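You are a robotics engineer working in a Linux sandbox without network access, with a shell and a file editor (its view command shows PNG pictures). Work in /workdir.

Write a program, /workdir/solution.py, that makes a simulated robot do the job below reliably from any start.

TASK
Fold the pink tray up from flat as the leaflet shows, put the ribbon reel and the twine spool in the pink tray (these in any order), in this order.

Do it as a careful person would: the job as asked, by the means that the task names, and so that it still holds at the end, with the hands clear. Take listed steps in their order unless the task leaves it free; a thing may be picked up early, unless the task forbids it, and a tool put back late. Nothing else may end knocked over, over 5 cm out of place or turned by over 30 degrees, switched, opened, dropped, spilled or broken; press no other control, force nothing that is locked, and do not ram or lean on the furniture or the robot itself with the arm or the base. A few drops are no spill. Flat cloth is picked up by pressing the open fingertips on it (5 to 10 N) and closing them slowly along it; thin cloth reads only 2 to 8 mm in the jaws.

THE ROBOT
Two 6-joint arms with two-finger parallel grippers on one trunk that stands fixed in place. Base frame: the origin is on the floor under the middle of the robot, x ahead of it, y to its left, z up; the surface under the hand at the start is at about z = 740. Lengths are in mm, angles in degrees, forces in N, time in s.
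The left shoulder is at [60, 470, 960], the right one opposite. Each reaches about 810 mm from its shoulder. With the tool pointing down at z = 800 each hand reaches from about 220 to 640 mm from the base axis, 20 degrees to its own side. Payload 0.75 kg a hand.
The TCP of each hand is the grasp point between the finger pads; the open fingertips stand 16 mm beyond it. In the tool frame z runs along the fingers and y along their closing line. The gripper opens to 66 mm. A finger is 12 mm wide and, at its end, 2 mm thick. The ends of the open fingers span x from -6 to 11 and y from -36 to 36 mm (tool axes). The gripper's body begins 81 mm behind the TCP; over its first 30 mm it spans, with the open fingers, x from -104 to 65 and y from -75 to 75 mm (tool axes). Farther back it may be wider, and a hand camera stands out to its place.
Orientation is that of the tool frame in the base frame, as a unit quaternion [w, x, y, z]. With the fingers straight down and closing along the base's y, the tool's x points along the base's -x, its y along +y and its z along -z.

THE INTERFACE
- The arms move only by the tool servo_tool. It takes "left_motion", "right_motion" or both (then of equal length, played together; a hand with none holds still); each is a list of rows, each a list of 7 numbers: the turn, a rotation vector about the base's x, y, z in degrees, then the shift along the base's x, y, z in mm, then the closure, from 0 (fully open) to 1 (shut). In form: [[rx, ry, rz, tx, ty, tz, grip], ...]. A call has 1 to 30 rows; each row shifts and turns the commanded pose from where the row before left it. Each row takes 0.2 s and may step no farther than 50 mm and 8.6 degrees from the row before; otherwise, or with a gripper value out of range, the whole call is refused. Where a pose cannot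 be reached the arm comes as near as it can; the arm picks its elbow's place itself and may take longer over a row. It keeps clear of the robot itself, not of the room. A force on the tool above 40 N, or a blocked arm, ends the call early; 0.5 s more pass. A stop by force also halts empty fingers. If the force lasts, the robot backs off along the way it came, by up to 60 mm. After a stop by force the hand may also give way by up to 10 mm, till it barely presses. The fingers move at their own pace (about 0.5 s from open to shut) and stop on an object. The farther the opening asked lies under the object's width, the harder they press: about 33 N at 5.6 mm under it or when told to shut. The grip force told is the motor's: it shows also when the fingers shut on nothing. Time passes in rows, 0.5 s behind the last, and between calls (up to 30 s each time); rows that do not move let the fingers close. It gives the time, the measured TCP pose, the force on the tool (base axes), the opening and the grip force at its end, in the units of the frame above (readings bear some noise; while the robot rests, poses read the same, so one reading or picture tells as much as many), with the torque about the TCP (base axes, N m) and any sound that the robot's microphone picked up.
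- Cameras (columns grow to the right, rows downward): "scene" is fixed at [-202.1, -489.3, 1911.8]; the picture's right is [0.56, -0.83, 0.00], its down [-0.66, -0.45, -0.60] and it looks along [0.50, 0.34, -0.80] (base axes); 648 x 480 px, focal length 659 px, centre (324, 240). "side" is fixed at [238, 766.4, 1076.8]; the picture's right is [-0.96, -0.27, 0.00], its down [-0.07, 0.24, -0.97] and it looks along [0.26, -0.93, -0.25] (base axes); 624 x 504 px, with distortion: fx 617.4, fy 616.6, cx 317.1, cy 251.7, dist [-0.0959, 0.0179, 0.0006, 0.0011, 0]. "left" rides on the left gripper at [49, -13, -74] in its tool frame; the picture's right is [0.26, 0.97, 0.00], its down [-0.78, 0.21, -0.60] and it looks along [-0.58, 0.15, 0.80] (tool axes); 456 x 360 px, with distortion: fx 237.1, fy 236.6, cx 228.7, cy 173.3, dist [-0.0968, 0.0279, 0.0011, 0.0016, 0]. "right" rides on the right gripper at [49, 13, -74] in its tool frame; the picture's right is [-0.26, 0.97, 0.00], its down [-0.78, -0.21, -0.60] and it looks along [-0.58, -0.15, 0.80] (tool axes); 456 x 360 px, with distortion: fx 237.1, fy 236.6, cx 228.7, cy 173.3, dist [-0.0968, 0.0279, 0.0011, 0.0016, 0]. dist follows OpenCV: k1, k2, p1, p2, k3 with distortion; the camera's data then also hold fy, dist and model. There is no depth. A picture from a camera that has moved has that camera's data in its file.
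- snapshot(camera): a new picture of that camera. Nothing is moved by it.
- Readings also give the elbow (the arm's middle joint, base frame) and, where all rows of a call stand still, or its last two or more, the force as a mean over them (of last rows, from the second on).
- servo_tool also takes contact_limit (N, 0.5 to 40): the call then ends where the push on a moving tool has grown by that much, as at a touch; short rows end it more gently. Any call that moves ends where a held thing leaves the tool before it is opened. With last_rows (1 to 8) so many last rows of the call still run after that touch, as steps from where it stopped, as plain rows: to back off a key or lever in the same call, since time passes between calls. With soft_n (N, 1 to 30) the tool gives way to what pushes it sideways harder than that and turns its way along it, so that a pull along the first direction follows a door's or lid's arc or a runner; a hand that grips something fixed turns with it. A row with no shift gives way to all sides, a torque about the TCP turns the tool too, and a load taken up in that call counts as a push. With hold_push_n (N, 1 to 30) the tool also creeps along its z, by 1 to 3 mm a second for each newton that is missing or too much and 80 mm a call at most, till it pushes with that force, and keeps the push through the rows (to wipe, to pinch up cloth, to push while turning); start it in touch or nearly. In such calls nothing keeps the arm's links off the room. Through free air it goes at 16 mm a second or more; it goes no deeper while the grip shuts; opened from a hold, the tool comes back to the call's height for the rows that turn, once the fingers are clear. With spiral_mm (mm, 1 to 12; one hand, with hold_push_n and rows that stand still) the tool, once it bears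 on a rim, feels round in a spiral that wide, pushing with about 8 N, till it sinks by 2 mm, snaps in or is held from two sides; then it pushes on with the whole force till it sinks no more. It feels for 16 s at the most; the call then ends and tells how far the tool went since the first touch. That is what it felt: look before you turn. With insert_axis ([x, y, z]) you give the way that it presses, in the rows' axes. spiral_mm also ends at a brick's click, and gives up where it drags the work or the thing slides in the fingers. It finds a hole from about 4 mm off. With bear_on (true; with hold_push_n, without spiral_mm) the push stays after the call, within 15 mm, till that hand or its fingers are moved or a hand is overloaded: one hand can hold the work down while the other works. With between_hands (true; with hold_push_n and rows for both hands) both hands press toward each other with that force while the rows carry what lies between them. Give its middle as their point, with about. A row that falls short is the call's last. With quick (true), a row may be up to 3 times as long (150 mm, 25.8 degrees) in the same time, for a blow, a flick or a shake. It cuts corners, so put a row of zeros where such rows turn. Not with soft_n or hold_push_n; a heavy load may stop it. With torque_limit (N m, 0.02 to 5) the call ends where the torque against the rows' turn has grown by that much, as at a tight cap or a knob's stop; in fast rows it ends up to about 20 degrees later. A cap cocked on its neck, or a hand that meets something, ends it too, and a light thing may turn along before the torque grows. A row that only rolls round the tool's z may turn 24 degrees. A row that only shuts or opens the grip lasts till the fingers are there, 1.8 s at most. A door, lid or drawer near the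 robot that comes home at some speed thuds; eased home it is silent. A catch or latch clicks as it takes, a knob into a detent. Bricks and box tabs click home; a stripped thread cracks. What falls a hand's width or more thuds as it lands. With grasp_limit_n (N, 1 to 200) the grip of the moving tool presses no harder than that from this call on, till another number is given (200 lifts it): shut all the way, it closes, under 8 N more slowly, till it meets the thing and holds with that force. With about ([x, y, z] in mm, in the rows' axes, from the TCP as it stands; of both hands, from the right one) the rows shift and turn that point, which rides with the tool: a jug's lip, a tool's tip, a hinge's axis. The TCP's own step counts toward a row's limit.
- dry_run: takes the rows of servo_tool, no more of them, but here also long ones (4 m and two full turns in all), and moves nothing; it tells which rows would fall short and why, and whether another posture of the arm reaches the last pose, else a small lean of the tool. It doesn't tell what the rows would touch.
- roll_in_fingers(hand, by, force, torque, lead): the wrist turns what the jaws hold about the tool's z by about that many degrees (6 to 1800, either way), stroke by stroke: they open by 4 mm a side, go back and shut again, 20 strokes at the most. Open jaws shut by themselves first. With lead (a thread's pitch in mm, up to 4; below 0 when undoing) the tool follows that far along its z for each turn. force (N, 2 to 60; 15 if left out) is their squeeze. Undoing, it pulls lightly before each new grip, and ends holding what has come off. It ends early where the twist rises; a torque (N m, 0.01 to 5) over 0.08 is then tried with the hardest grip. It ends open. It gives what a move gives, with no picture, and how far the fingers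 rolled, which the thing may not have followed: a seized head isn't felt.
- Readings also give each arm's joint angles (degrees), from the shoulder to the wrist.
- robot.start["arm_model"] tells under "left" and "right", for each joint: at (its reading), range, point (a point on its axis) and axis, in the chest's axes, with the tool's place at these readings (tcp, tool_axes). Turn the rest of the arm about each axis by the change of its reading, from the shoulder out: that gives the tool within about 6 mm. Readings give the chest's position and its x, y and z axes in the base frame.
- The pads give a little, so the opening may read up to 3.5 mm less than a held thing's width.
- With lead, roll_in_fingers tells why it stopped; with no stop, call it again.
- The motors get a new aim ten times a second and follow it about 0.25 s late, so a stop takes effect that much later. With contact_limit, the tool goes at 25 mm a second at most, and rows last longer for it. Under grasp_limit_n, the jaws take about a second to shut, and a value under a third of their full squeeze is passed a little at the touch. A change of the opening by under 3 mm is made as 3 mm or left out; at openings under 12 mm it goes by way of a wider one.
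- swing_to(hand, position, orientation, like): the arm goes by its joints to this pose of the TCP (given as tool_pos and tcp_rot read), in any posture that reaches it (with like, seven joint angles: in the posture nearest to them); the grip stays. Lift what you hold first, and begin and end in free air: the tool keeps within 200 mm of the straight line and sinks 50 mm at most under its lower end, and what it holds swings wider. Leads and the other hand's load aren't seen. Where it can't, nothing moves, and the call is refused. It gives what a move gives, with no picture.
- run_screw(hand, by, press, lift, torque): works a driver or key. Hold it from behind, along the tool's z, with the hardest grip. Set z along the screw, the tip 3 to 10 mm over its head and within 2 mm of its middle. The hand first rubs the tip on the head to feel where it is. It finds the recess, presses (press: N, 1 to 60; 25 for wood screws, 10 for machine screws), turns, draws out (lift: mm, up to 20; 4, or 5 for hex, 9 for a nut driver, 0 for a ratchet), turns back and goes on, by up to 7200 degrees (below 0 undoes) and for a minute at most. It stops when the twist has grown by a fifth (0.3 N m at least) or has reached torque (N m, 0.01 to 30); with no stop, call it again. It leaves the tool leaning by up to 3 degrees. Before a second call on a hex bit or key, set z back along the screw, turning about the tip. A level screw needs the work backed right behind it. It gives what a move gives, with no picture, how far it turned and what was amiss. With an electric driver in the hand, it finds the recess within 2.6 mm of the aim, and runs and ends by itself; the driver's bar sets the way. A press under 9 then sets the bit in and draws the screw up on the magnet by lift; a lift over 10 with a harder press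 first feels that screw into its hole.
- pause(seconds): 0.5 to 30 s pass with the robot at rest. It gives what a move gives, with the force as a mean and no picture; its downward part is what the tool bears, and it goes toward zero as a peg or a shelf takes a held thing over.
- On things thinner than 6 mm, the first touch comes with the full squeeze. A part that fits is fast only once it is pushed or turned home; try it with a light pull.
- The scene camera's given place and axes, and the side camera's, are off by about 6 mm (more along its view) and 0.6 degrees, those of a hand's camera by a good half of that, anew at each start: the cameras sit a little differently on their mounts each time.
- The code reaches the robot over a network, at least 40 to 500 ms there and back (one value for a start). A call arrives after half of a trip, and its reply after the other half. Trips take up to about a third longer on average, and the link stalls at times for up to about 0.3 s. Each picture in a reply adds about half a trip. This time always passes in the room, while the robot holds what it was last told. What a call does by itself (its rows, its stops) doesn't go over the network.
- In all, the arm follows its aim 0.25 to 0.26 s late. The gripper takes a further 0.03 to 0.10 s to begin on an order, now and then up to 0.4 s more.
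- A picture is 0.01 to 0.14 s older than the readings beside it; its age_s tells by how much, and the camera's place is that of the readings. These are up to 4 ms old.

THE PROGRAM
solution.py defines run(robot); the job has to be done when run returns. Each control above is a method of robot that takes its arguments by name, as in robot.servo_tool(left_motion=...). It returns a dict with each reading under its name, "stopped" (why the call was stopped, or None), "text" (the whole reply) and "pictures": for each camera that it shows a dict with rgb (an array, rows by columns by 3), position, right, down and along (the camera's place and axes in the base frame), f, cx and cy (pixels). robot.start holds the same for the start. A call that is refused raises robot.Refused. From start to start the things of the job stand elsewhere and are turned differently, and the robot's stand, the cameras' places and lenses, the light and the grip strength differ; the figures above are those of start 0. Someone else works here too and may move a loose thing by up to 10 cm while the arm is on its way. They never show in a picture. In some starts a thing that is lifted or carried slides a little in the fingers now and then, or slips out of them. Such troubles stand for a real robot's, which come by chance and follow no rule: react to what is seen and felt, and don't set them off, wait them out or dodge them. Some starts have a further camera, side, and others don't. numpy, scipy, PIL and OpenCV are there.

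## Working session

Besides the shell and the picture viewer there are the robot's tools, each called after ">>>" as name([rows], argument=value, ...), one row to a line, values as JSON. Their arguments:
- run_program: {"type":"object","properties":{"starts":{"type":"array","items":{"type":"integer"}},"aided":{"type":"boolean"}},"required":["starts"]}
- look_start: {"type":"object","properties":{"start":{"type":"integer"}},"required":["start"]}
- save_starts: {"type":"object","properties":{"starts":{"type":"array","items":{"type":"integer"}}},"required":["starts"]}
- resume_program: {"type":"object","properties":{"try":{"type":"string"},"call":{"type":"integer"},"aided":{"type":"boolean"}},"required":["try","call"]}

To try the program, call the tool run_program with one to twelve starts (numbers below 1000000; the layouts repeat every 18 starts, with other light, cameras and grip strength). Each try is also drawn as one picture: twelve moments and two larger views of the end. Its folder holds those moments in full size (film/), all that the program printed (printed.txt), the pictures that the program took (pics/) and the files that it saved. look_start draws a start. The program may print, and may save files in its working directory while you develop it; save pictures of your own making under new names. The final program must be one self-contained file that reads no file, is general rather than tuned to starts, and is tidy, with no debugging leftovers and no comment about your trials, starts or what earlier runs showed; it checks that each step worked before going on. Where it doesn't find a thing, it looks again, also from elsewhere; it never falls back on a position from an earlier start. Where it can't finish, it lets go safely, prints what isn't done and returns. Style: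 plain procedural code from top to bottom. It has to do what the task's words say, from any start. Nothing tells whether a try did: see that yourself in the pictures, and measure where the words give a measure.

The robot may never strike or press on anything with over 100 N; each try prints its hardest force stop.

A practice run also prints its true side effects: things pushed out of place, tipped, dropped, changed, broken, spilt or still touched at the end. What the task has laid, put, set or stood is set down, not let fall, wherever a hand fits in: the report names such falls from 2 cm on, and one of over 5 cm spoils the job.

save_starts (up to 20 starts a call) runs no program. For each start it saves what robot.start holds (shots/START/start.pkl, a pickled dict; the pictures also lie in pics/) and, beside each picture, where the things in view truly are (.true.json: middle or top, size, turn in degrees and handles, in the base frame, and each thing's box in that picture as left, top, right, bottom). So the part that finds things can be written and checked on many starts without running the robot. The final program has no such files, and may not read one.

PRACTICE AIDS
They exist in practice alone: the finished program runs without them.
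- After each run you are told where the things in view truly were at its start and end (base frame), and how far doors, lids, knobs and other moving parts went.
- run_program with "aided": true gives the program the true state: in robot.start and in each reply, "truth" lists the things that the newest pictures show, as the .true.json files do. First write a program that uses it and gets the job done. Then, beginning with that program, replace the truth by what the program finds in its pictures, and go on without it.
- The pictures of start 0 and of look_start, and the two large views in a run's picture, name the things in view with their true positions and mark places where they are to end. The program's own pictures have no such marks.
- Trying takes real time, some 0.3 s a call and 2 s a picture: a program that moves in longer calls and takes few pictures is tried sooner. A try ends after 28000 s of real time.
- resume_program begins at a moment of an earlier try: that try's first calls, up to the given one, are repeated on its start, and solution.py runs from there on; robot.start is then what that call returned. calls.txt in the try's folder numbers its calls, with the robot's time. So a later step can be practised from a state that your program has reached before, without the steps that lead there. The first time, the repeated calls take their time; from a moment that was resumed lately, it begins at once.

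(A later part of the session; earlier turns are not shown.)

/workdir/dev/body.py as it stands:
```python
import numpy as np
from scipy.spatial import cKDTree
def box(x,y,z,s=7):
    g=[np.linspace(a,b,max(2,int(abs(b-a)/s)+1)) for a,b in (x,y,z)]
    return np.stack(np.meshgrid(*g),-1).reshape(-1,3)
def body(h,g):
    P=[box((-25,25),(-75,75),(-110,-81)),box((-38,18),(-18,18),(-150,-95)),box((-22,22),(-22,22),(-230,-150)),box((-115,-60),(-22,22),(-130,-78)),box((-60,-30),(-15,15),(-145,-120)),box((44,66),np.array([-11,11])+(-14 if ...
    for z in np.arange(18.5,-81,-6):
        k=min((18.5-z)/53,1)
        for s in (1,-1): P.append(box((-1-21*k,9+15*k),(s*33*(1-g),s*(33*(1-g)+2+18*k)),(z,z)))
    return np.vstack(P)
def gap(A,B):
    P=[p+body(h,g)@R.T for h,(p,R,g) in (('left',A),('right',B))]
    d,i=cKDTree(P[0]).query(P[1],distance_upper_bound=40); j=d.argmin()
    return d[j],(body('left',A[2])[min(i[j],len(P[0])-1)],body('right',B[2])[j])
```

```bash
cd /workdir; cat dev/p/e_things.py dev/p/f_run.py dev/harness.py dev/rep.py dev/mk.sh
```

```text
# ---------------------------------------------------------------- the reel and the spool

# Each thing's size, the radius and the colour of its top (red and blue against green), and the end of the tray it goes to.
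REEL = SimpleNamespace(name='ribbon reel', width=52, height=20, face=23, red=(0.6, 3), blue=(-0.3, 0.6), end='left')
SPOOL = SimpleNamespace(name='twine spool', width=40, height=30, face=20, red=(0.02, 0.4), blue=(-0.7, -0.16), end='right')

# Looks for a thing: the fingertips' x, their y toward the hand's own side, and the hand's aim.
SEARCH_LOOKS = [((390, 340), (180, 5, 0)), ((440, 300), (250, 0, 0)), ((380, 440), (130, 0, 0)), ((330, 180), (220, 0, 0)),
                ((430, 90), (140, -10, 10))]


def spot_thing(view, thing, floor=0):
    """The place at which a view shows a thing's round top, with table or tray around it; None if it doesn't."""
    coloured = ((view.red > thing.red[0]) & (view.red < thing.red[1])
                & (view.blue > thing.blue[0]) & (view.blue < thing.blue[1]))
    corner = np.maximum(view.camera[:2, 3] - 300, (240, -np.inf))
    seen, found, ground = (from_above(view, image * (1 - view.dark), corner, 1, 600, floor + thing.height)
                           for image in (1, coloured, ~coloured & (view.blue > -0.13)))
    radius = np.hypot(*np.mgrid[-36:37, -36:37])
    face, rim = (ring / ring.sum() for ring in ((radius > 7) & (radius <= thing.face), abs(radius - thing.face - 5) < 5))
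    score = cv2.filter2D(found, -1, face) / np.maximum(cv2.filter2D(seen, -1, face), 0.7) - cv2.filter2D(found, -1, rim)
    _, best, _, spot = cv2.minMaxLoc(score * (cv2.filter2D(ground, -1, rim) > 0.45))
    return corner + spot if best > 0.72 else None


def find_thing(thing):
    """Look for a thing with either hand, from place after place."""
    for hand in (thing.end, OTHER[thing.end]):
        set_gap(hand, FULL_GAP)
        for (x, y), leans in SEARCH_LOOKS:
            swing(hand, above(hand, x, SIDE[hand] * y, 230), square_aim(hand, *leans))
            place = spot_thing(take_view(hand), thing)
            if place is not None:
                park(hand)
                return place
        park(hand)
    raise Trouble(f'the {thing.name} was not found')


def in_tray(place):
    v, u, _ = above('left', *place, 0)
    return abs(v) < WALL_HINGE and abs(u) < EAR_HINGE


def leaning(camera, lean):
    """The aim of a hand that leans toward its camera."""
    return aim(camera, *np.degrees(np.arctan(np.tan(np.radians(lean)) * np.array([cos(camera), sin(camera)]))))


def grip_aims(hand, place):
    """The hand's aims for taking a thing at that place and for setting it down level in the tray:
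    straight down, or leaning back toward the shoulder where that is out of reach."""
    back = above(hand, *SHOULDER[hand][:2], 0) - above(hand, *place, 0)
    lean = np.degrees(np.arcsin(np.clip((np.linalg.norm(back) - 570) / 216, 0, 0.5)))
    if lean == 0:
        return square_aim(hand, 265), aim(265)
    return leaning(np.degrees(np.arctan2(back[1], back[0])), lean), leaning(90, lean)


def holds(hand, thing):
    return world.arms[hand].gap == 0 and abs(world.reply[hand + '_finger_gap'] - thing.width + 2) < 7


def take_thing(hand, thing, place):
    """Come down over a thing, looking again on the way, and grip it."""
    set_gap(hand, FULL_GAP)
    swing(hand, above(hand, *place, 170), grip_aims(hand, place)[0])
    steer(hand, 2)
    for height in (100, thing.height + 30, thing.height + 30, thing.height + 30):
        move(hand, [{'at': above(hand, *place, height), 'aim': grip_aims(hand, place)[0]}], 20)
        expected, place = place, spot_thing(take_view(hand), thing)
        if place is None:
            raise Trouble(f'the {thing.name} is no longer there')
        if height < 100 and np.linalg.norm(place - expected) < 5:
            break
    else:
        raise Trouble(f'the {thing.name} does not stay put')
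    move(hand, [{'at': above(hand, *place, 3), 'aim': grip_aims(hand, place)[0]}], 10)
    set_gap(hand, 0, grasp_limit_n=12)
    move(hand, [{}] * 2)
    if not holds(hand, thing):
        raise Trouble(f'the {thing.name} is not in the fingers')
    return place


def set_down(hand, thing, at, directions):
    """Lift a held thing over the tray's walls, carry it there, lower it till it stands, and let go."""
    move(hand, [{'by': (0, 0, 85)}, {'at': np.add(at, (0, 0, 85)), 'aim': directions}, {'at': np.add(at, (0, 0, 15))}], 20)
    if not holds(hand, thing):
        raise Trouble(f'the {thing.name} slipped out of the fingers')
    move(hand, [{'at': at}, {'push': (0, 0, -2)}], 4)
    set_gap(hand, thing.width + 13, grasp_limit_n=200)
    move(hand, [{'push': NO_PUSH}, {'by': (0, 0, 110)}], 20)


def is_put(thing):
    """Whether a thing is seen to stand in the tray."""
    hand = thing.end
    for post in (((0, 40, 120), (265, 0, 0)), ((0, -20, 150), (90, 0, 10))):
        set_gap(hand, FULL_GAP)
        swing(hand, post[0], aim(*post[1]))
        place = spot_thing(take_view(hand), thing, 2 * HALF_CARD)
        if place is not None:
            break
    park(hand)
    return place is not None and in_tray(place)


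def put_thing(thing):
    """Find a thing and set it down on the tray's floor, toward one end."""
    look(thing.end, FROM_END)
    park(thing.end)
    place = find_thing(thing)
    if not in_tray(place):
        hand = 'left' if place[1] > 0 else 'right'
        place = take_thing(hand, thing, place)
        set_down(hand, thing, (0, 42 if hand == thing.end else -42, 5), grip_aims(hand, place)[1])
        park(hand)
    if not is_put(thing):
        raise Trouble(f'the {thing.name} is not seen in the tray')


# ---------------------------------------------------------------- the job

def begin(robot):
    world.robot, world.reply = robot, robot.start
    world.tray = {**dict(zip(POSE, (400, 0, TABLE, 0, 0, 0))), **dict.fromkeys(HINGES, 0)}
    for hand in HANDS:
        joints = read_joints(hand)
        place, rotation = forward(hand, joints)[:2]
        world.arms[hand] = SimpleNamespace(errors=np.zeros(12), joints=joints, place=place, rotation=rotation, push=np.zeros(3),
                                           sent=(place, rotation), gap=FULL_GAP, tip_x=4, finger=0, balance=None,
                                           brightest=0, fingertips=None)


def withdraw():
    """Take both hands up and aside from wherever a step broke off, the one that holds the tray down last."""
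    for hand in sorted(HANDS, key=lambda hand: -world.arms[hand].push[2]):
        arm = world.arms[hand]
        place, rotation = forward(hand, read_joints(hand))[:2]
        gap = world.reply[hand + '_finger_gap']
        carrying = any(holds(hand, thing) for thing in (REEL, SPOOL))
        if not carrying:
            arm.gap = min(gap + 15, FULL_GAP) if gap > 3 else 0
        grip = 1 - arm.gap / FULL_GAP
        rise = unit([0, 0, 1] - rotation[:, 2]) * max(TABLE + 170 - place[2], 0) / 12
        rows = [[0] * 6 + [grip]] * 3 + [[0, 0, 0, *rise.tolist(), grip]] * 12
        world.reply = world.robot.servo_tool(**{hand + '_motion': rows}, grasp_limit_n=12 if carrying else 200)
    for hand in HANDS:
        park(hand)


def attempt(title, step, *arguments):
    """Do a step; where it goes wrong, draw back and do it anew. Gives whether it was done."""
    for _ in range(4):
        try:
            step(*arguments)
            return True
        except Trouble as trouble:
            print(f'Trying to {title}: {trouble}')
        try:
            withdraw()
        except (Trouble, world.robot.Refused) as trouble:
            print(f'Drawing back: {trouble}')
    return False


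def find_blank():
    """Find the blank, bring it near, and calibrate both arms on it."""
    for hand in HANDS:
        park(hand)
    calibrate(FIRST_LOOKS)
    drag_tray(*WALL_PLACES[FAR])
    bring_tray(*WALL_PLACES[FAR], 8)
    park('right')
    calibrate(CLOSE_LOOKS)


def run(robot):
    begin(robot)
    steps = [('find the blank', find_blank),
             ('fold the far wall', fold_wall, FAR), ('fold the near wall', fold_wall, NEAR),
             ('fold the right ears', fold_ears, 'right'), ('fold the left ears', fold_ears, 'left'),
             ('fold the left end', fold_end, 'left'), ('fold the right end', fold_end, 'right'),
             ('put the ribbon reel in the tray', put_thing, REEL), ('put the twine spool in the tray', put_thing, SPOOL)]
    while steps and attempt(*steps[0]):
        steps.pop(0)
    if steps:
        print('Not done: ' + '; '.join(title for title, *_ in steps))
    else:
        print('The tray is folded, and the ribbon reel and the twine spool stand in it.')
"""Dev wrapper: logs replies and program state so that any call can be resumed or studied."""
import sys, pickle, glob, re, copy, time, numpy as np
sys.path.insert(0,'/workdir/dev')
import main as M
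np.set_printoptions(precision=1,suppress=True,linewidth=220)
T={}; D={'n':0,'t0':time.time()}
class Wrap:
    def __init__(s,rb): s.rb=rb; s.start=rb.start; s.Refused=rb.Refused; note(rb.start)
    def __getattr__(s,name):
        def call(**kw):
            keep('pre') if name=='snapshot' else None
            r=getattr(s.rb,name)(**kw); note(r)
            if name=='snapshot':
                D['n']+=1; c=kw['camera']
                pickle.dump(dict(pic=r['pictures'][c],cam=c,reply={k:v for k,v in M.world.reply.items() if k not in('truth','pictures')},truth=dict(T),arms=M.world.arms,tray=M.world.tray),open(f"v{D['n']:03d}.pkl",'wb'))
            else:
                with open('replies.pkl','ab') as f: pickle.dump((name,{k:v for k,v in r.items() if k not in('truth','pictures')},dict(T),M.world.arms,M.world.tray),f)
                if r.get('heard'): print('  heard',r['heard'])
                if r.get('stopped'): print('  STOP',r['stopped'][:110])
            return r
        return call
def note(r):
    for t in r.get('truth',[]): T[t['name'].replace('pink tray ','')]=t
def keep(tag):
    w=M.world
    with open('states.pkl','ab') as f: pickle.dump((tag,w.reply['clock'],{k:v for k,v in vars(w).items() if k not in('robot','reply')},dict(T)),f)
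def mark(tag): keep(tag); print(f"MARK {tag} t{M.world.reply['clock']:.1f} real{time.time()-D['t0']:.0f}")
def resume(rb,run):
    M.begin(rb); f=open(glob.glob(f'/workdir/runs/{run}*/states.pkl')[0],'rb')
    while True:
        try: e=pickle.load(f)
        except EOFError: break
        if e[1]<=rb.start['clock']+.05: best=e
    print('resumed',best[0],best[1],rb.start['clock']); vars(M.world).update(best[2]); T.update(best[3]); note(rb.start)
def true_tray(T=T):
    if 'pink tray' not in T: return {}
    t=T['pink tray']; flip=t['yaw']<0; o={'x':t['centre'][0],'y':t['centre'][1],'yaw':t['yaw']+(90 if flip else -90)}
    sd={'right':'left','left':'right'} if not flip else {'right':'right','left':'left'}; fb={'front':1,'back':-1} if not flip else {'front':-1,'back':1}
    for n,t in T.items():
        if 'now' not in t: continue
        k=n.split()
        if k[1]=='wall' and k[0] in fb: o['wall',fb[k[0]]]=t['now']
        elif k[-1]=='ear': o['ear',fb[k[1]],sd[k[0]]]=t['now']
        else: o[{'outer':'outer','wall':'top','inner':'inner'}[k[1]],sd[k[0]]]=t['now']
    return o
def short(n): return n if isinstance(n,str) else ''.join({1:'f',-1:'n'}.get(p) or (p[0].upper() if p in M.HANDS else p[0]) for p in n)
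def show(tray,names=None): return ' '.join(f'{short(n)}={tray[n]:.0f}' for n in (names or tray) if n in tray and (names or abs(tray[n])>=.6))
def st(tag='',hand=None):
    w=M.world; s=f"{tag} t{w.reply['clock']:.0f} "+show(true_tray())
    if hand:
        a=w.arms[hand]; p,R=M.forward(hand,M.read_joints(hand)+a.errors[:6])[:2]; o,A=M.own_axes(hand); k=M.tip_offset(hand)
        s+=f" |{hand[0]} {(A.T@(p+R@k-o)).round()} e{(A.T@(p+R@k-a.place-a.rotation@k)).round()} F{(A.T@w.reply[hand+'_contact_force']).round()} g{w.reply[hand+'_finger_gap']:.0f}"
    print(re.sub(r'\.([ \]])',r'\1',re.sub(r'\[ +','[',re.sub(r' +',' ',s))))

import body
def instrument():
    """print looks against the truth, and warn when the hands come close"""
    look=M.look; measure=M.measure; last={}
    def measure2(v,t,r):
        o=measure(v,t,r); last.setdefault("qs",[]).append("%.2f"%o[1]); return o
    def look2(hand,post,*ch):
        look(hand,post,*ch); ranges=[n for c in ch for n in c[0]]; t=true_tray(); w=M.world.tray
        print(" look v%d t%.0f q%s"%(D["n"],M.world.reply["clock"],"+".join(last.pop("qs"))),' '.join(f"{short(n)}={w[n]:.0f}/{t.get(n,np.nan):.0f}" for n in ('x','y','yaw',*ranges)),'|',show({k:v for k,v in t.items() if k not in('x','y','yaw',*ranges)}))
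    M.look=look2; M.measure=measure2
    row=M.row; mb=M.move_both; close={}
    def row2(hand,state,rot):
        o=row(hand,state,rot); close.setdefault(hand,[]).append((M.world.arms[hand].place,rot,1-state[3]/66))
        q=M.world.arms[hand].joints
        if (q<M.JOINT_LOW+3).any() or (q>M.JOINT_HIGH-3).any() or q[4]<12: last['q']=(hand,q)
        return o
    def mb2(ways,step=30,**kw):
        close.clear(); last.pop('q',None)
        try: return mb(ways,step,**kw)
        finally:
            t=time.process_time()
            if 'q' in last: print('  JOINT',*last['q'])
            if close and not D.get('fast'):
                n=min(len(v) for v in close.values()); worst=(99,)
                for i in sorted({n-1,n//2}):
                    P=[close[h][i] if h in close else (M.world.arms[h].place,M.world.arms[h].rotation,1-M.world.arms[h].gap/66) for h in M.HANDS]
                    if np.linalg.norm(P[0][0]-P[1][0])<260: worst=min(worst,body.gap(*P),key=lambda e:e[0])
                if worst[0]<10: print('  CLOSE',round(worst[0]),*worst[1])
    M.row=row2; M.move_both=mb2
def traced(name,hand_arg=0):
    f=getattr(M,name)
    def g(*a,**k):
        try: return f(*a,**k)
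        finally: st(' '+name,a[hand_arg] if a and a[hand_arg] in M.HANDS else None); keep(name)
    setattr(M,name,g)
def standard():
    """the usual tracing for a whole run"""
    instrument()
    for n in ('latch_end','press_end'): traced(n)
    attempt=M.attempt; spot=M.spot_thing; wd=M.withdraw; take=M.take_thing; down=M.set_down
    def attempt2(title,*a):
        r=attempt(title,*a); mark(title.replace(' ','_')); return r
    def spot2(v,th,floor=0):
        p=spot(v,th,floor); t=T.get(th.name)
        print(f" spot v{D['n']} t{M.world.reply['clock']:.0f} {th.name[:5]}",None if p is None else p.round(),t and (t['centre'],t['tilt'])); return p
    def wd2():
        import traceback; st(' trouble'); wd(); st(' withdrawn'); keep('withdrawn')
    def take2(h,th,p):
        try: return take(h,th,p)
        finally: st(' took',h)
    M.attempt=attempt2; M.spot_thing=spot2; M.withdraw=wd2; M.take_thing=take2
def tail():
    st('END'); print('.\n'*1)
def drive(robot):
    """a whole run, or the rest of one that is resumed"""
    standard(); rb=Wrap(robot); clock=robot.start['clock']
    if clock>1:
        best=None
        for d in [x for x in sorted(glob.glob('/workdir/runs/*_start*/states.pkl')) if x[14:17]>='051'][-40:]:
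            f=open(d,'rb'); done=[]
            while True:
                try: e=pickle.load(f)
                except Exception: break
                if e[0]=='done': done=list(e[3]['done'])
                elif e[1]<=clock+.05 and '_the_' in e[0]: done.append(e[0])
                if abs(e[1]-clock)<.06 and np.linalg.norm(e[2]['arms']['left'].place-robot.start['left_tool_pos'])<60: best=(d,e,list(done))
        d,e,done=best; print('resumed',d[14:-11],e[0],len(done))
        begin=M.begin; attempt=M.attempt
        def begin2(r):
            begin(r); vars(M.world).update(e[2]); T.update(e[3]); note(r.start)
            with open('states.pkl','ab') as f: pickle.dump(('done',-1,None,{'done':done}),f)
        M.begin=begin2; M.attempt=lambda title,*a: title.replace(' ','_') in done or attempt(title,*a)
    M.run(rb); tail()
import sys; sys.path.insert(0,'/workdir/dev')
from harness import *
run,t0,t1=sys.argv[1],float(sys.argv[2]),float(sys.argv[3])
f=open(glob.glob(f'/workdir/runs/{run}/replies.pkl')[0],'rb')
while True:
    try: name,r,t,arms,tray=pickle.load(f)
    except EOFError: break
    if not t0<=r['clock']<=t1: continue
    s=f"{name[:5]} {r['clock']:.1f} {show(true_tray(t))}"
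    for h in sys.argv[4:] or M.HANDS:
        a=arms[h]; p,R=M.forward(h,np.delete(r[h+'_joint angles'],2)+a.errors[:6])[:2]; k=[a.tip_x,a.finger*(a.gap/2+1),18.5]
        s+=f" |{h[0]} {(p+R@k-[0,0,740]).round()} e{(p+R@k-a.place-a.rotation@k).round()} F{np.round(r[h+'_contact_force'])} g{r[h+'_finger_gap']:.0f}"
    print(re.sub(r'\.([ \]])',r'\1',re.sub(r'\[ +','[',re.sub(r' +',' ',s))),*[l for l in r['text'].split('\n') if re.search('short|reach|stopped|heard',l)])
#!/bin/bash
cat /workdir/dev/p/[a-z]_*.py > /workdir/dev/main.py
```

```bash
cd /workdir; grep -v '^ spot' runs/054_start2/printed.txt | cut -c1-220 | sed -n 1,90p
```

```text
 look v9 t52 q1.07 x=338/337 y=-15/-18 yaw=-3/-3 | 
MARK find_the_blank t143.0 real148
 look v28 t145 q1.07 x=339/337 y=-15/-18 yaw=-3/-3 | 
 look v29 t158 q1.04 x=339/337 y=-15/-17 yaw=-3/-3 wf=-0/0 efR=-0/0 | 
 look v30 t185 q1.03 x=339/337 y=-14/-18 yaw=-4/-5 wf=16/16 efR=-2/0 | 
 look v31 t239 q1.00 x=340/337 y=-14/-18 yaw=-5/-5 wf=93/93 efR=-34/-34 | efL=-34
MARK fold_the_far_wall t247.9 real261
 look v32 t249 q1.06 x=339/337 y=-16/-18 yaw=-5/-5 | efR=-34 wf=93 efL=-34
 look v33 t268 q1.06 x=387/385 y=-17/-21 yaw=-1/-1 | efR=-34 wf=93 efL=-34
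 look v34 t283 q1.06 x=387/385 y=-18/-21 yaw=-1/-1 wn=0/0 enR=1/0 | efR=-34 wf=93 efL=-34
 look v35 t309 q1.05 x=390/384 y=-16/-20 yaw=-0/-1 wn=15/14 enR=-1/0 | efR=-34 wf=93 efL=-34
 look v36 t362 q1.02 x=388/385 y=-17/-20 yaw=-0/-1 wn=94/94 enR=-36/-36 | efR=-34 wf=93 enL=-36 efL=-34
MARK fold_the_near_wall t371.2 real401
 look v37 t373 q1.04 x=387/385 y=-18/-21 yaw=-0/-1 | efR=-34 wf=93 enR=-36 wn=94 enL=-36 efL=-34
 look v38 t392 q1.04 x=350/347 y=-9/-13 yaw=-0/-1 | efR=-34 wf=93 enR=-36 wn=93 enL=-36 efL=-34
 look v39 t406 q1.03 x=350/347 y=-11/-13 yaw=-1/-1 wf=92/93 efR=-34/-34 wn=94/93 enR=-36/-36 | enL=-36 efL=-34
 look v40 t446 q1.03 x=350/347 y=-10/-13 yaw=-1/-1 wf=85/85 efR=92/89 wn=93/93 enR=-36/-36 | enL=-36 efL=-34
 look v41 t487 q1.01 x=350/347 y=-10/-13 yaw=-1/-1 wf=85/85 efR=92/89 wn=86/85 enR=92/88 | enL=-36 efL=-34
MARK fold_the_right_ears t495.9 real551
 look v42 t497 q1.02 x=350/347 y=-11/-13 yaw=-0/-1 | efR=89 wf=85 enR=88 wn=85 enL=-36 efL=-34
 look v43 t514 q1.08 x=349/347 y=-10/-13 yaw=-0/-1 wf=85/85 efL=18/-34 wn=85/85 enL=-36/-36 | efR=89 enR=88
 look v44 t554 q1.08 x=351/347 y=-11/-13 yaw=-0/-1 wf=82/83 efL=80/-34 wn=85/85 enL=-36/-36 | efR=89 enR=88
 look v45 t596 q1.08 x=350/347 y=-10/-13 yaw=-0/-1 wf=82/83 efL=-34/-34 wn=86/86 enL=92/90 | efR=89 enR=88
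 look v46 t635 q1.07 x=350/347 y=-10/-13 yaw=-0/-1 wf=80/80 efL=92/91 wn=86/86 enL=90/90 | efR=89 enR=88
MARK fold_the_left_ears t643.6 real731
 look v47 t645 q1.07 x=349/347 y=-10/-13 yaw=-1/-1 oL=2/0 tL=-4/-0 iL=0/0 | efR=89 wf=80 enR=88 wn=86 enL=90 efL=91
 look v48 t654 q1.06 x=350/347 y=-10/-13 yaw=-1/-1 | efR=89 wf=80 enR=88 wn=86 enL=90 efL=91
 look v49 t669 q1.06 x=350/347 y=-9/-13 yaw=-0/-1 wf=80/80 wn=86/86 | efR=89 enR=88 enL=90 efL=91
 look v50 t697 q1.07 x=350/347 y=-10/-13 yaw=-0/0 wf=92/92 wn=92/92 | efR=89 enR=88 enL=90 efL=91
 look v51 t700 q1.07 x=348/347 y=-10/-13 yaw=-1/0 oL=-0/0 tL=-1/-0 iL=0/0 | efR=89 wf=92 enR=88 wn=92 enL=90 efL=91
 look v52 t727 q1.07 x=347/346 y=-11/-13 yaw=-0/0 oL=9/10 tL=-1/-0 iL=0/0 | efR=89 wf=92 enR=88 wn=92 enL=90 efL=91
  STOP stopped in row 2 (left hand): the held thing left the tool; the commanded pose is now the measured one
Trying to fold the left end: stopped in row 2 (left hand): the held thing left the tool; the commanded pose is now the measured one
 trouble t752 x=347 y=-14 efR=89 wf=91 enR=88 wn=91 enL=90 iL=81 tL=76 oL=89 efL=90
 withdrawn t764 x=346 y=-9 yaw=-1 efR=89 wf=91 enR=87 wn=91 enL=89 iL=42 tL=43 oL=50 efL=89
 look v53 t767 q1.07 x=347/346 y=-5/-9 yaw=-0/-1 oL=49/50 tL=42/43 iL=43/42 | efR=89 wf=91 enR=87 wn=91 enL=89 efL=89
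 look v54 t776 q1.07 x=349/346 y=-7/-9 yaw=-0/-1 | efR=89 wf=91 enR=87 wn=91 enL=89 iL=42 tL=43 oL=50 efL=89
 look v55 t790 q1.08 x=348/346 y=-6/-9 yaw=-0/-1 wf=91/91 wn=92/91 | efR=89 enR=87 enL=89 iL=42 tL=43 oL=50 efL=89
 look v56 t793 q1.07 x=348/346 y=-8/-9 yaw=-0/-1 oL=48/50 tL=30/43 iL=54/42 | efR=89 wf=91 enR=87 wn=91 enL=89 efL=89
Trying to fold the left end: the end flap resists
 trouble t812 x=347 y=-11 yaw=-1 efR=89 wf=91 enR=87 wn=91 enL=98 iL=61 tL=59 oL=77 efL=91
 withdrawn t824 x=341 y=-18 yaw=-1 efR=89 wf=91 enR=87 wn=91 enL=89 iL=40 tL=49 oL=50 efL=89
 look v57 t828 q1.07 x=343/341 y=-15/-18 yaw=-1/-1 oL=49/50 tL=41/49 iL=49/40 | efR=89 wf=91 enR=87 wn=91 enL=89 efL=89
 look v58 t836 q1.07 x=345/341 y=-15/-18 yaw=-1/-1 | efR=89 wf=91 enR=87 wn=91 enL=89 iL=40 tL=49 oL=50 efL=89
 look v59 t850 q1.08 x=343/341 y=-14/-17 yaw=-1/-1 wf=90/91 wn=91/91 | efR=89 enR=87 enL=89 iL=40 tL=49 oL=50 efL=89
 look v60 t853 q1.05 x=343/341 y=-15/-17 yaw=-1/-1 oL=48/50 tL=43/49 iL=48/40 | efR=89 wf=91 enR=87 wn=91 enL=89 efL=89
 latch_end t894 x=338 y=-16 yaw=1 efR=88 oR=12 wf=91 enR=87 wn=91 enL=90 iL=121 tL=14 oL=86 efL=89 |l [-13 74 50] e[-2 5 -18] F[4 -2 -19] g43
  STOP stopped in row 5 (right hand): the force on the tool passed its limit at 40 N (the readings are from after the
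Trying to fold the left end: stopped in row 5 (right hand): the force on the tool passed its limit at 40 N (the readings are from after the stop); the commanded pose is now the measured one
 trouble t896 x=334 y=-16 yaw=3 efR=88 wf=91 enR=87 wn=91 enL=89 iL=72 tL=33 oL=50 efL=89
 withdrawn t908 x=334 y=-16 yaw=3 efR=88 wf=91 enR=87 wn=91 enL=89 iL=72 tL=33 oL=50 efL=89
 look v61 t910 q1.08 x=338/334 y=-4/-16 yaw=4/3 oL=55/50 tL=188/33 iL=-90/72 | efR=88 wf=91 enR=87 wn=91 enL=89 efL=89
 look v62 t919 q1.05 x=336/334 y=-15/-16 yaw=3/3 | efR=88 wf=91 enR=87 wn=91 enL=89 iL=72 tL=33 oL=50 efL=89
 look v63 t933 q1.08 x=337/334 y=-4/-16 yaw=3/3 wf=95/91 wn=93/91 | efR=88 enR=87 enL=89 iL=72 tL=33 oL=50 efL=89
 look v64 t936 q1.04 x=335/334 y=-11/-16 yaw=3/3 oL=51/50 tL=51/33 iL=52/72 | efR=88 wf=91 enR=87 wn=91 enL=89 efL=89
 latch_end t975 x=333 y=-16 yaw=3 efR=88 wf=91 enR=87 wn=91 enL=90 iL=72 tL=44 oL=52 efL=90 |l [-11 69 69] e[1 -0 0] F[0 2 -4] g36
 look v65 t986 q1.08 x=336/333 y=-11/-16 yaw=3/3 oL=53/52 tL=57/44 iL=58/72 | efR=88 wf=91 enR=87 wn=91 enL=90 efL=90
Trying to fold the left end: an end did not lock
 trouble t986 x=333 y=-16 yaw=3 efR=88 wf=91 enR=87 wn=91 enL=90 iL=72 tL=44 oL=52 efL=90
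 withdrawn t1000 x=333 y=-16 yaw=3 efR=88 wf=91 enR=87 wn=91 enL=90 iL=72 tL=44 oL=52 efL=90
MARK fold_the_left_end t999.5 real1131
Not done: fold the left end; fold the right end; put the ribbon reel in the tray; put the twine spool in the tray
END t1000 x=333 y=-16 yaw=3 efR=88 wf=91 enR=87 wn=91 enL=90 iL=72 tL=44 oL=52 efL=90
.
```

```bash
cd /workdir; for s in 1 8 4; do echo == $s; sed -n '/MARK fold_the_left_ears/,/MARK fold_the_right_end/p' runs/054_start$s/printed.txt | cut -c1-200; done
```

```text
== 1
MARK fold_the_left_ears t539.7 real626
 look v47 t541 q1.06 x=351/351 y=-12/-13 yaw=0/0 oL=2/0 tL=-6/-0 iL=0/0 | enL=90 wn=83 enR=88 efR=90 efL=91 wf=80
 look v48 t549 q1.06 x=351/351 y=-12/-13 yaw=0/0 | enL=90 wn=83 enR=88 efR=90 efL=91 wf=80
 look v49 t561 q1.06 x=350/351 y=-11/-13 yaw=-0/0 wf=80/80 wn=84/83 | enL=90 enR=88 efR=90 efL=91
 look v50 t584 q1.07 x=349/351 y=-11/-13 yaw=0/0 wf=91/91 wn=91/90 | enL=90 enR=88 efR=90 efL=91
 look v51 t587 q1.06 x=350/351 y=-12/-13 yaw=-0/0 oL=-0/0 tL=-1/-0 iL=0/0 | enL=90 wn=90 enR=88 efR=90 efL=91 wf=91
 look v52 t610 q1.07 x=349/350 y=-12/-13 yaw=0/0 oL=10/10 tL=-2/-0 iL=1/0 | enL=90 wn=90 enR=88 efR=90 efL=91 wf=91
 latch_end t650 x=351 y=-14 enL=90 tL=69 iL=109 oL=90 wn=90 enR=88 efR=90 efL=90 wf=91 |l [-9 68 69] e[2 -1 0] F[0 -0 -4] g36
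 look v53 t660 q1.07 x=349/351 y=-13/-14 yaw=0/0 oL=89/90 tL=90/70 iL=90/109 | enL=90 wn=90 enR=88 efR=90 efL=90 wf=91
Trying to fold the left end: an end did not lock
 trouble t660 x=351 y=-14 enL=90 tL=70 iL=109 oL=90 wn=90 enR=88 efR=90 efL=90 wf=91
 withdrawn t672 x=351 y=-14 enL=90 tL=70 iL=109 oL=90 wn=90 enR=88 efR=90 efL=90 wf=91
 look v54 t673 q1.07 x=350/351 y=-12/-14 yaw=0/0 oL=89/90 tL=90/70 iL=90/109 | enL=90 wn=90 enR=88 efR=90 efL=90 wf=91
 look v55 t680 q1.06 x=350/351 y=-11/-14 yaw=0/0 | enL=90 tL=70 iL=109 oL=90 wn=90 enR=88 efR=90 efL=90 wf=91
 look v56 t692 q1.08 x=351/351 y=-13/-14 yaw=0/0 wf=91/91 wn=90/90 | enL=90 tL=70 iL=109 oL=90 enR=88 efR=90 efL=90
 look v57 t694 q1.06 x=350/351 y=-12/-14 yaw=0/0 oL=90/90 tL=89/70 iL=90/109 | enL=90 wn=90 enR=88 efR=90 efL=90 wf=91
  heard click, click
 latch_end t718 x=351 y=-15 enL=90 tL=80 iL=100 oL=90 wn=90 enR=88 efR=90 efL=90 wf=91 |l [-13 69 85] e[-1 0 1] F[-0 0 -4] g36
 look v58 t728 q1.07 x=350/351 y=-15/-15 yaw=0/0 oL=89/90 tL=90/80 iL=90/100 | enL=90 wn=90 enR=88 efR=90 efL=90 wf=91
 press_end t738 x=351 y=-15 enL=90 tL=91 iL=89 oL=90 wn=90 enR=88 efR=90 efL=90 wf=91 |l [-0 100 111] e[-0 -3 0] F[0 -2 -4] g0
MARK fold_the_left_end t740.7 real860
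 look v59 t744 q1.06 x=351/351 y=-14/-15 yaw=0/0 oR=1/0 tR=-4/0 iR=-0/-0 | enL=90 tL=91 iL=89 oL=90 wn=90 enR=88 efR=90 efL=90 wf=91
 look v60 t750 q1.05 x=350/351 y=-14/-15 yaw=0/0 | enL=90 tL=91 iL=89 oL=90 wn=90 enR=88 efR=90 efL=90 wf=91
 look v61 t760 q1.05 x=350/351 y=-13/-15 yaw=1/0 wf=91/91 wn=91/90 | enL=90 tL=91 iL=89 oL=90 enR=88 efR=90 efL=90
 look v62 t763 q1.06 x=350/351 y=-13/-15 yaw=1/0 oR=0/0 tR=-2/0 iR=0/-0 | enL=90 tL=91 iL=89 oL=90 wn=90 enR=88 efR=90 efL=90 wf=91
 look v63 t787 q1.07 x=349/351 y=-14/-15 yaw=1/0 oR=10/10 tR=-6/-0 iR=5/0 | enL=90 tL=91 iL=89 oL=90 wn=90 enR=88 efR=90 efL=90 wf=91
 latch_end t825 x=351 y=-14 enL=90 tL=91 iL=89 oL=90 wn=90 enR=88 iR=58 tR=56 oR=52 efR=90 efL=90 wf=90 |r [-11 69 68] e[0 0 -0] F[0 2 -3] g36
 look v64 t835 q1.05 x=349/351 y=-17/-14 yaw=1/0 oR=57/52 tR=55/56 iR=55/58 | enL=90 tL=91 iL=89 oL=90 wn=90 enR=88 efR=90 efL=90 wf=90
Trying to fold the right end: an end did not lock
 trouble t835 x=351 y=-14 enL=90 tL=91 iL=89 oL=90 wn=90 enR=88 iR=58 tR=56 oR=52 efR=90 efL=90 wf=90
 withdrawn t848 x=351 y=-14 enL=90 tL=91 iL=89 oL=90 wn=90 enR=88 iR=58 tR=56 oR=52 efR=90 efL=90 wf=90
 look v65 t849 q1.06 x=351/351 y=-15/-14 yaw=1/0 oR=55/52 tR=58/56 iR=54/58 | enL=90 tL=91 iL=89 oL=90 wn=90 enR=88 efR=90 efL=90 wf=90
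 look v66 t854 q1.05 x=351/351 y=-15/-14 yaw=1/0 | enL=90 tL=91 iL=89 oL=90 wn=90 enR=88 iR=58 tR=56 oR=52 efR=90 efL=90 wf=90
 look v67 t864 q1.06 x=350/351 y=-16/-14 yaw=1/0 wf=90/90 wn=91/90 | enL=90 tL=91 iL=89 oL=90 enR=88 iR=58 tR=56 oR=52 efR=90 efL=90
 look v68 t867 q1.06 x=349/351 y=-13/-14 yaw=1/0 oR=52/52 tR=56/56 iR=58/58 | enL=90 tL=91 iL=89 oL=90 wn=90 enR=88 efR=90 efL=90 wf=90
  STOP stopped in row 2 (right hand): the held thing left the tool; the commanded pose is now the measured one
Trying to fold the right end: stopped in row 2 (right hand): the held thing left the tool; the commanded pose is now the measured one
 trouble t885 x=352 y=-14 enL=90 tL=91 iL=89 oL=90 wn=90 enR=90 iR=109 tR=70 oR=90 efR=90 efL=90 wf=90
 withdrawn t896 x=351 y=-13 enL=90 tL=91 iL=89 oL=90 wn=90 enR=90 iR=108 tR=70 oR=90 efR=90 efL=90 wf=90
 look v69 t899 q1.05 x=352/351 y=-12/-13 yaw=0/0 oR=90/90 tR=58/70 iR=58/108 | enL=90 tL=91 iL=89 oL=90 wn=90 enR=90 efR=90 efL=90 wf=90
 look v70 t904 q1.05 x=351/351 y=-12/-13 yaw=0/0 | enL=90 tL=91 iL=89 oL=90 wn=90 enR=90 iR=108 tR=70 oR=90 efR=90 efL=90 wf=90
 look v71 t914 q1.06 x=351/351 y=-13/-14 yaw=0/0 wf=91/90 wn=90/90 | enL=90 tL=91 iL=89 oL=90 enR=90 iR=108 tR=70 oR=90 efR=90 efL=90
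 look v72 t917 q1.07 x=352/351 y=-13/-14 yaw=0/0 oR=90/90 tR=59/70 iR=58/108 | enL=90 tL=91 iL=89 oL=90 wn=90 enR=90 efR=90 efL=90 wf=90
  heard click, click
 latch_end t940 x=351 y=-12 enL=90 tL=91 iL=89 oL=90 wn=90 enR=90 iR=99 tR=80 oR=90 efR=90 efL=90 wf=90 |r [-10 68 86] e[1 -1 1] F[-0 1 -5] g36
 look v73 t949 q1.05 x=351/351 y=-11/-12 yaw=-0/0 oR=90/90 tR=90/80 iR=90/99 | enL=90 tL=91 iL=89 oL=90 wn=90 enR=90 efR=90 efL=90 wf=90
 press_end t960 x=351 y=-12 enL=90 tL=91 iL=89 oL=90 wn=90 enR=90 iR=89 tR=90 oR=90 efR=90 efL=90 wf=90 |r [1 103 110] e[1 -0 -1] F[-0 0 -5] g0
MARK fold_the_right_end t962.5 real1124
== 8
MARK fold_the_left_ears t577.6 real660
 look v47 t579 q1.06 x=353/355 y=-10/-15 yaw=-0/-1 oL=1/0 tL=-3/-0 iL=-0/0 | enR=89 efL=90 wn=85 enL=90 wf=81 efR=89
 look v48 t588 q1.07 x=354/355 y=-10/-15 yaw=-0/-1 | enR=89 efL=90 wn=85 enL=90 wf=81 efR=89
 look v49 t601 q1.06 x=354/355 y=-9/-15 yaw=-0/-1 wf=81/81 wn=85/85 | enR=89 efL=90 enL=90 efR=89
 look v50 t627 q1.06 x=355/355 y=-11/-15 yaw=-0/-1 wf=91/91 wn=92/92 | enR=89 efL=90 enL=90 efR=89
 look v51 t630 q1.06 x=353/355 y=-10/-15 yaw=-0/-1 oL=-0/0 tL=-1/-0 iL=0/0 | enR=89 efL=90 wn=92 enL=90 wf=91 efR=89
 look v52 t655 q1.07 x=352/354 y=-11/-14 yaw=0/0 oL=10/10 tL=-6/-0 iL=5/0 | enR=88 efL=90 wn=92 enL=89 wf=91 efR=89
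  heard click, click
 latch_end t689 x=355 y=-16 yaw=-1 iL=99 tL=80 enR=88 oL=90 efL=90 wn=91 enL=90 wf=91 efR=89 |l [-10 69 85] e[2 -0 0] F[-1 1 -3] g36
 look v53 t700 q1.06 x=354/355 y=-11/-17 yaw=0/-1 oL=89/90 tL=90/80 iL=90/99 | enR=88 efL=90 wn=91 enL=90 wf=91 efR=89
 press_end t711 x=355 y=-17 yaw=-1 iL=89 tL=91 enR=88 oL=90 efL=90 wn=91 enL=90 wf=91 efR=89 |l [-0 102 111] e[-0 -1 -0] F[0 -1 -4] g0
MARK fold_the_left_end t713.6 real821
 look v54 t718 q1.06 x=354/355 y=-12/-17 yaw=-0/-1 oR=-0/0 tR=-1/0 iR=-0/-0 | iL=89 tL=91 enR=88 oL=90 efL=90 wn=91 enL=90 wf=91 efR=89
 look v55 t723 q1.06 x=354/355 y=-13/-17 yaw=-0/-1 | iL=89 tL=91 enR=88 oL=90 efL=90 wn=91 enL=90 wf=91 efR=89
 look v56 t735 q1.06 x=355/356 y=-13/-18 yaw=-0/-1 wf=92/91 wn=91/91 | iL=89 tL=91 enR=88 oL=90 efL=90 enL=90 efR=89
 look v57 t738 q1.07 x=354/356 y=-13/-18 yaw=0/-1 oR=-0/0 tR=-1/0 iR=0/-0 | iL=89 tL=91 enR=88 oL=90 efL=90 wn=91 enL=90 wf=91 efR=89
 look v58 t764 q1.07 x=354/356 y=-13/-19 yaw=-0/-1 oR=10/10 tR=-7/-0 iR=6/0 | iL=89 tL=91 enR=88 oL=90 efL=90 wn=91 enL=90 wf=91 efR=89
 latch_end t806 x=356 y=-17 yaw=-1 iL=89 tL=91 enR=89 oL=90 efL=90 wn=91 enL=90 oR=52 tR=57 iR=52 wf=91 efR=89 |r [-12 68 67] e[-1 -1 -1] F[0 1 -4] g36
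 look v59 t817 q1.07 x=356/356 y=-12/-17 yaw=-0/-1 oR=50/52 tR=55/57 iR=55/52 | iL=89 tL=91 enR=89 oL=90 efL=90 wn=91 enL=90 wf=91 efR=89
Trying to fold the right end: an end did not lock
 trouble t817 x=356 y=-17 yaw=-1 iL=89 tL=91 enR=89 oL=90 efL=90 wn=91 enL=90 oR=52 tR=57 iR=52 wf=91 efR=89
 withdrawn t830 x=356 y=-17 yaw=-1 iL=89 tL=91 enR=89 oL=90 efL=90 wn=91 enL=90 oR=52 tR=57 iR=52 wf=91 efR=89
 look v60 t831 q1.07 x=355/356 y=-12/-17 yaw=-0/-1 oR=50/52 tR=56/57 iR=55/52 | iL=89 tL=91 enR=89 oL=90 efL=90 wn=91 enL=90 wf=91 efR=89
 look v61 t837 q1.07 x=354/356 y=-12/-17 yaw=-0/-1 | iL=89 tL=91 enR=89 oL=90 efL=90 wn=91 enL=90 oR=52 tR=57 iR=52 wf=91 efR=89
 look v62 t848 q1.06 x=356/356 y=-12/-18 yaw=-0/-1 wf=91/91 wn=91/91 | iL=89 tL=91 enR=89 oL=90 efL=90 enL=90 oR=52 tR=57 iR=52 efR=89
 look v63 t851 q1.08 x=355/356 y=-13/-18 yaw=-0/-1 oR=51/52 tR=54/57 iR=55/52 | iL=89 tL=91 enR=89 oL=90 efL=90 wn=91 enL=90 wf=91 efR=89
  heard click, click
 latch_end t877 x=356 y=-16 yaw=-1 iL=89 tL=91 enR=90 oL=90 efL=90 wn=91 enL=90 oR=90 tR=81 iR=98 wf=91 efR=90 |r [-11 69 85] e[0 0 1] F[1 0 -5] g36
 look v64 t887 q1.06 x=355/356 y=-12/-16 yaw=-1/-1 oR=89/90 tR=90/81 iR=90/98 | iL=89 tL=91 enR=90 oL=90 efL=90 wn=91 enL=90 wf=91 efR=90
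 press_end t898 x=356 y=-17 yaw=-1 iL=89 tL=91 enR=90 oL=90 efL=90 wn=91 enL=90 oR=90 tR=90 iR=89 wf=91 efR=90 |r [0 102 111] e[0 -1 -0] F[-1 0 -4] g0
MARK fold_the_right_end t901.5 real1044
== 4
MARK fold_the_left_ears t591.6 real669
 look v47 t593 q1.07 x=353/349 y=-8/-13 yaw=1/0 oL=2/0 tL=-6/-0 iL=0/0 | efL=91 wf=82 enL=91 wn=83 enR=86 efR=89
 look v48 t602 q1.06 x=354/349 y=-8/-13 yaw=1/0 | efL=91 wf=82 enL=91 wn=83 enR=86 efR=89
 look v49 t615 q1.06 x=353/349 y=-7/-13 yaw=1/0 wf=82/82 wn=84/83 | efL=91 enL=91 enR=86 efR=89
 look v50 t642 q1.06 x=355/348 y=-8/-14 yaw=1/1 wf=92/92 wn=92/92 | efL=91 enL=91 enR=86 efR=89
 look v51 t645 q1.06 x=353/348 y=-10/-14 yaw=1/1 oL=0/0 tL=-1/-0 iL=0/0 | efL=91 wf=92 enL=91 wn=92 enR=86 efR=89
 look v52 t671 q1.06 x=352/348 y=-11/-14 yaw=2/1 oL=10/10 tL=-2/-0 iL=1/0 | efL=91 wf=92 enL=91 wn=92 enR=86 efR=89
 latch_end t715 x=348 y=-16 yaw=1 efL=90 oL=90 tL=78 wf=91 iL=102 enL=90 wn=91 enR=86 efR=88 |l [-10 70 69] e[1 1 0] F[1 0 -4] g37
 look v53 t725 q1.07 x=353/349 y=-10/-16 yaw=1/1 oL=89/90 tL=90/78 iL=90/102 | efL=90 wf=91 enL=90 wn=91 enR=86 efR=88
Trying to fold the left end: an end did not lock
 trouble t725 x=349 y=-16 yaw=1 efL=90 oL=90 tL=78 wf=91 iL=102 enL=90 wn=91 enR=86 efR=88
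 withdrawn t738 x=349 y=-16 yaw=1 efL=90 oL=90 tL=78 wf=91 iL=102 enL=90 wn=91 enR=86 efR=88
 look v54 t740 q1.06 x=353/349 y=-11/-16 yaw=1/1 oL=89/90 tL=90/78 iL=90/102 | efL=90 wf=91 enL=90 wn=91 enR=86 efR=88
 look v55 t748 q1.06 x=353/349 y=-11/-16 yaw=1/1 | efL=90 oL=90 tL=78 wf=91 iL=102 enL=90 wn=91 enR=86 efR=88
 look v56 t762 q1.07 x=353/348 y=-10/-16 yaw=1/1 wf=91/91 wn=91/91 | efL=90 oL=90 tL=78 iL=102 enL=90 enR=86 efR=88
 look v57 t765 q1.06 x=354/348 y=-11/-16 yaw=1/1 oL=90/90 tL=90/78 iL=90/102 | efL=90 wf=91 enL=90 wn=91 enR=86 efR=88
 latch_end t802 x=348 y=-17 yaw=1 efL=90 oL=90 tL=78 wf=91 iL=102 enL=90 wn=91 enR=86 efR=88 |l [-6 72 68] e[5 3 -1] F[-0 0 -4] g36
 look v58 t812 q1.07 x=354/349 y=-11/-16 yaw=2/1 oL=89/90 tL=90/78 iL=90/102 | efL=90 wf=91 enL=90 wn=91 enR=86 efR=88
  heard click, click
 press_end t824 x=349 y=-16 yaw=1 efL=90 oL=90 tL=90 wf=91 iL=90 enL=90 wn=91 enR=86 efR=88 |l [-1 104 113] e[-1 1 2] F[1 0 -5] g0
MARK fold_the_left_end t826.6 real940
 look v59 t831 q1.05 x=353/349 y=-12/-16 yaw=2/1 oR=2/0 tR=-6/0 iR=0/-0 | efL=90 oL=90 tL=90 wf=91 iL=90 enL=90 wn=91 enR=86 efR=88
 look v60 t837 q1.06 x=354/349 y=-11/-16 yaw=2/1 | efL=90 oL=90 tL=90 wf=91 iL=90 enL=90 wn=91 enR=86 efR=88
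 look v61 t849 q1.06 x=354/349 y=-12/-17 yaw=1/1 wf=91/91 wn=91/91 | efL=90 oL=90 tL=90 iL=90 enL=90 enR=86 efR=88
 look v62 t852 q1.05 x=353/349 y=-12/-17 yaw=2/1 oR=-0/0 tR=-1/0 iR=0/-0 | efL=90 oL=90 tL=90 wf=91 iL=90 enL=90 wn=91 enR=86 efR=88
 look v63 t878 q1.06 x=352/348 y=-10/-15 yaw=1/1 oR=9/8 tR=-6/-0 iR=5/-0 | efL=90 oL=90 tL=90 wf=91 iL=90 enL=90 wn=91 enR=86 efR=88
  heard click, click
 latch_end t922 x=348 y=-13 yaw=1 efL=90 oL=90 tL=90 wf=91 iL=90 enL=90 tR=80 iR=100 oR=90 wn=91 enR=90 efR=90 |r [-12 71 69] e[0 2 1] F[1 0 -4] g36
 look v64 t933 q1.05 x=353/348 y=-10/-14 yaw=2/1 oR=90/90 tR=90/80 iR=90/100 | efL=90 oL=90 tL=90 wf=91 iL=90 enL=90 wn=91 enR=90 efR=90
 press_end t944 x=348 y=-14 yaw=1 efL=90 oL=90 tL=90 wf=91 iL=90 enL=90 tR=90 iR=89 oR=90 wn=91 enR=90 efR=90 |r [1 102 112] e[1 -1 1] F[-0 -1 -4] g0
MARK fold_the_right_end t947.2 real1090
```

```bash
cd /workdir; python3 dev/rep.py 054_start2 728 753 left | sed 's/ e[fn]R=[0-9]*//g; s/ w[fn]=[0-9]*//g' | cut -c1-200; echo; python3 dev/rep.py 054_start2 795 813 left | sed 's/ e[fn]R=[0-9]*//g; s/ w[fn]=[0-9]*//g'| cut -c1-200; echo;  python3 dev/rep.py 054_start2 855 896 left | sed 's/ e[fn]R=[0-9]*//g; s/ w[fn]=[0-9]*//g'| cut -c1-200
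```

```text
servo 730.5 x=346 y=-13 enL=90 oL=10 efL=91 |l [310 170 88] e[-0 -1 -0] F[2 -3 -1] g0
swing 732.6 x=346 y=-13 enL=90 oL=10 efL=91 |l [337 233 92] e[1 0 0] F[6 -2 -3] g0
servo 734.3 x=346 y=-13 enL=90 oL=10 efL=91 |l [334 229 1] e[-2 1 -1] F[-4 3 4] g0
servo 741.1 x=347 y=-14 enL=90 iL=6 tL=7 oL=74 efL=91 |l [338 105 98] e[3 42 17] F[-6 5 2] g29
servo 743.6 x=347 y=-14 enL=90 iL=12 tL=45 oL=90 efL=91 |l [338 68 79] e[3 5 -2] F[-6 9 3] g58
servo 746.9 x=347 y=-14 enL=90 iL=42 tL=74 oL=89 efL=91 |l [340 55 44] e[5 1 3] F[-3 10 5] g45
servo 748.9 x=347 y=-14 enL=90 iL=62 tL=75 oL=89 efL=91 |l [340 63 32] e[5 -1 3] F[-3 8 4] g42
servo 750.1 x=347 y=-14 enL=90 iL=71 tL=77 oL=88 efL=91 |l [340 71 30] e[5 -3 6] F[4 -7 0] g37
servo 751.8 x=347 y=-14 enL=90 iL=81 tL=76 oL=89 efL=90 |l [340 77 31] e[4 -5 11] F[-1 3 0] g29 stopped in row 2 (left hand): the held thing left the tool; the commanded pose is now the measured one

servo 796.7 x=346 y=-9 yaw=-1 enL=89 iL=42 tL=43 oL=50 efL=89 |l [308 173 133] e[0 -1 0] F[1 -1 0] g5
swing 798.3 x=346 y=-9 yaw=-1 enL=89 iL=42 tL=43 oL=50 efL=89 |l [338 141 166] e[1 -0 1] F[7 -5 -2] g5
servo 800.0 x=346 y=-9 yaw=-1 enL=89 iL=42 tL=43 oL=50 efL=89 |l [340 135 77] e[3 -2 2] F[-2 2 4] g5
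servo 806.2 x=346 y=-10 yaw=-1 enL=89 iL=21 tL=94 oL=51 efL=89 |l [338 66 73] e[2 7 6] F[-12 19 19] g61
servo 809.5 x=347 y=-11 yaw=-1 enL=99 iL=30 tL=82 oL=74 efL=93 |l [339 54 57] e[3 -3 16] F[-8 12 20] g47
servo 811.0 x=347 y=-11 yaw=-1 enL=99 iL=54 tL=63 oL=76 efL=93 |l [340 58 50] e[4 -9 21] F[-5 7 21] g44
servo 812.3 x=347 y=-11 yaw=-1 enL=98 iL=61 tL=59 oL=77 efL=91 |l [342 64 50] e[5 -13 26] F[2 -8 17] g37

swing 857.4 x=341 y=-17 yaw=-1 enL=89 iL=40 tL=49 oL=50 efL=89 |l [333 95 163] e[1 -0 0] F[1 -1 4] g66
servo 859.4 x=341 y=-17 yaw=-1 enL=89 iL=47 tL=57 oL=47 efL=89 |l [333 91 73] e[1 1 -0] F[-4 4 3] g66
servo 865.7 x=341 y=-17 yaw=-1 enL=89 iL=42 tL=47 oL=84 efL=89 |l [334 35 60] e[3 5 -3] F[-6 11 4] g66
servo 868.7 x=340 y=-18 oR=1 enL=89 iL=96 tL=27 oL=77 efL=89 |l [334 56 36] e[2 5 -6] F[-4 10 -0] g54
servo 870.6 x=337 y=-19 yaw=1 oR=1 enL=89 iL=110 tL=19 oL=83 efL=89 |l [330 60 25] e[-3 -1 -4] F[-5 9 0] g52
servo 871.9 x=336 y=-18 yaw=2 oR=1 enL=89 iL=112 tL=19 oL=84 efL=89 |l [328 63 26] e[-5 -8 3] F[2 -7 1] g52
servo 873.2 x=335 y=-18 yaw=2 oR=1 enL=89 iL=111 tL=19 oL=83 efL=89 |l [328 66 26] e[-5 -13 6] F[6 -16 0] g52
servo 874.5 x=335 y=-18 yaw=2 oR=1 enL=89 iL=110 tL=20 oL=83 efL=89 |l [328 70 26] e[-5 -16 8] F[5 -18 -0] g52
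servo 875.9 x=335 y=-18 yaw=2 oR=1 enL=89 iL=110 tL=20 oL=83 efL=89 |l [327 82 30] e[-5 -16 8] F[-2 -2 1] g52
servo 877.4 x=335 y=-17 yaw=2 oR=1 enL=89 iL=108 tL=23 oL=83 efL=89 |l [328 82 30] e[-4 -16 7] F[-2 -2 3] g53
servo 879.1 x=335 y=-17 yaw=2 oR=1 enL=89 iL=102 tL=28 oL=83 efL=89 |l [328 85 23] e[-4 -12 4] F[-2 -2 5] g52
servo 880.6 x=335 y=-17 yaw=2 oR=1 enL=89 iL=102 tL=29 oL=83 efL=89 |l [328 85 23] e[-5 -13 4] F[0 -6 -0] g52
servo 882.4 x=335 y=-17 yaw=2 oR=1 enL=89 iL=106 tL=26 oL=84 efL=89 |l [327 84 20] e[-5 -13 5] F[-1 -2 7] g50
servo 883.9 x=335 y=-17 yaw=2 oR=1 enL=89 iL=106 tL=27 oL=84 efL=89 |l [327 85 19] e[-5 -13 5] F[2 -10 1] g50
servo 885.6 x=335 y=-17 yaw=2 oR=1 enL=90 iL=110 tL=30 oL=86 efL=89 |l [328 86 13] e[-5 -11 2] F[-2 -2 2] g47
servo 887.1 x=335 y=-17 yaw=2 oR=1 enL=90 iL=111 tL=30 oL=86 efL=90 |l [327 87 12] e[-5 -11 1] F[1 -8 -1] g46
servo 888.9 x=335 y=-17 yaw=2 oR=1 enL=90 iL=113 tL=30 oL=87 efL=90 |l [327 86 10] e[-5 -10 3] F[-4 -1 5] g45
servo 890.3 x=335 y=-17 yaw=2 oR=1 enL=90 iL=119 tL=24 oL=87 efL=90 |l [327 87 10] e[-5 -10 3] F[-1 -7 -0] g44
servo 891.6 x=335 y=-17 yaw=2 oR=1 enL=90 iL=120 tL=23 oL=87 efL=90 |l [328 87 9] e[-5 -10 7] F[-5 5 10] g43
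servo 893.1 x=336 y=-17 yaw=2 oR=1 enL=90 iL=120 tL=23 oL=87 efL=90 |l [328 88 9] e[-5 -10 7] F[-1 -3 7] g43
servo 894.5 x=338 y=-16 yaw=1 oR=12 enL=90 iL=121 tL=14 oL=86 efL=89 |l [331 60 48] e[-2 5 -18] F[4 -2 -19] g43
```

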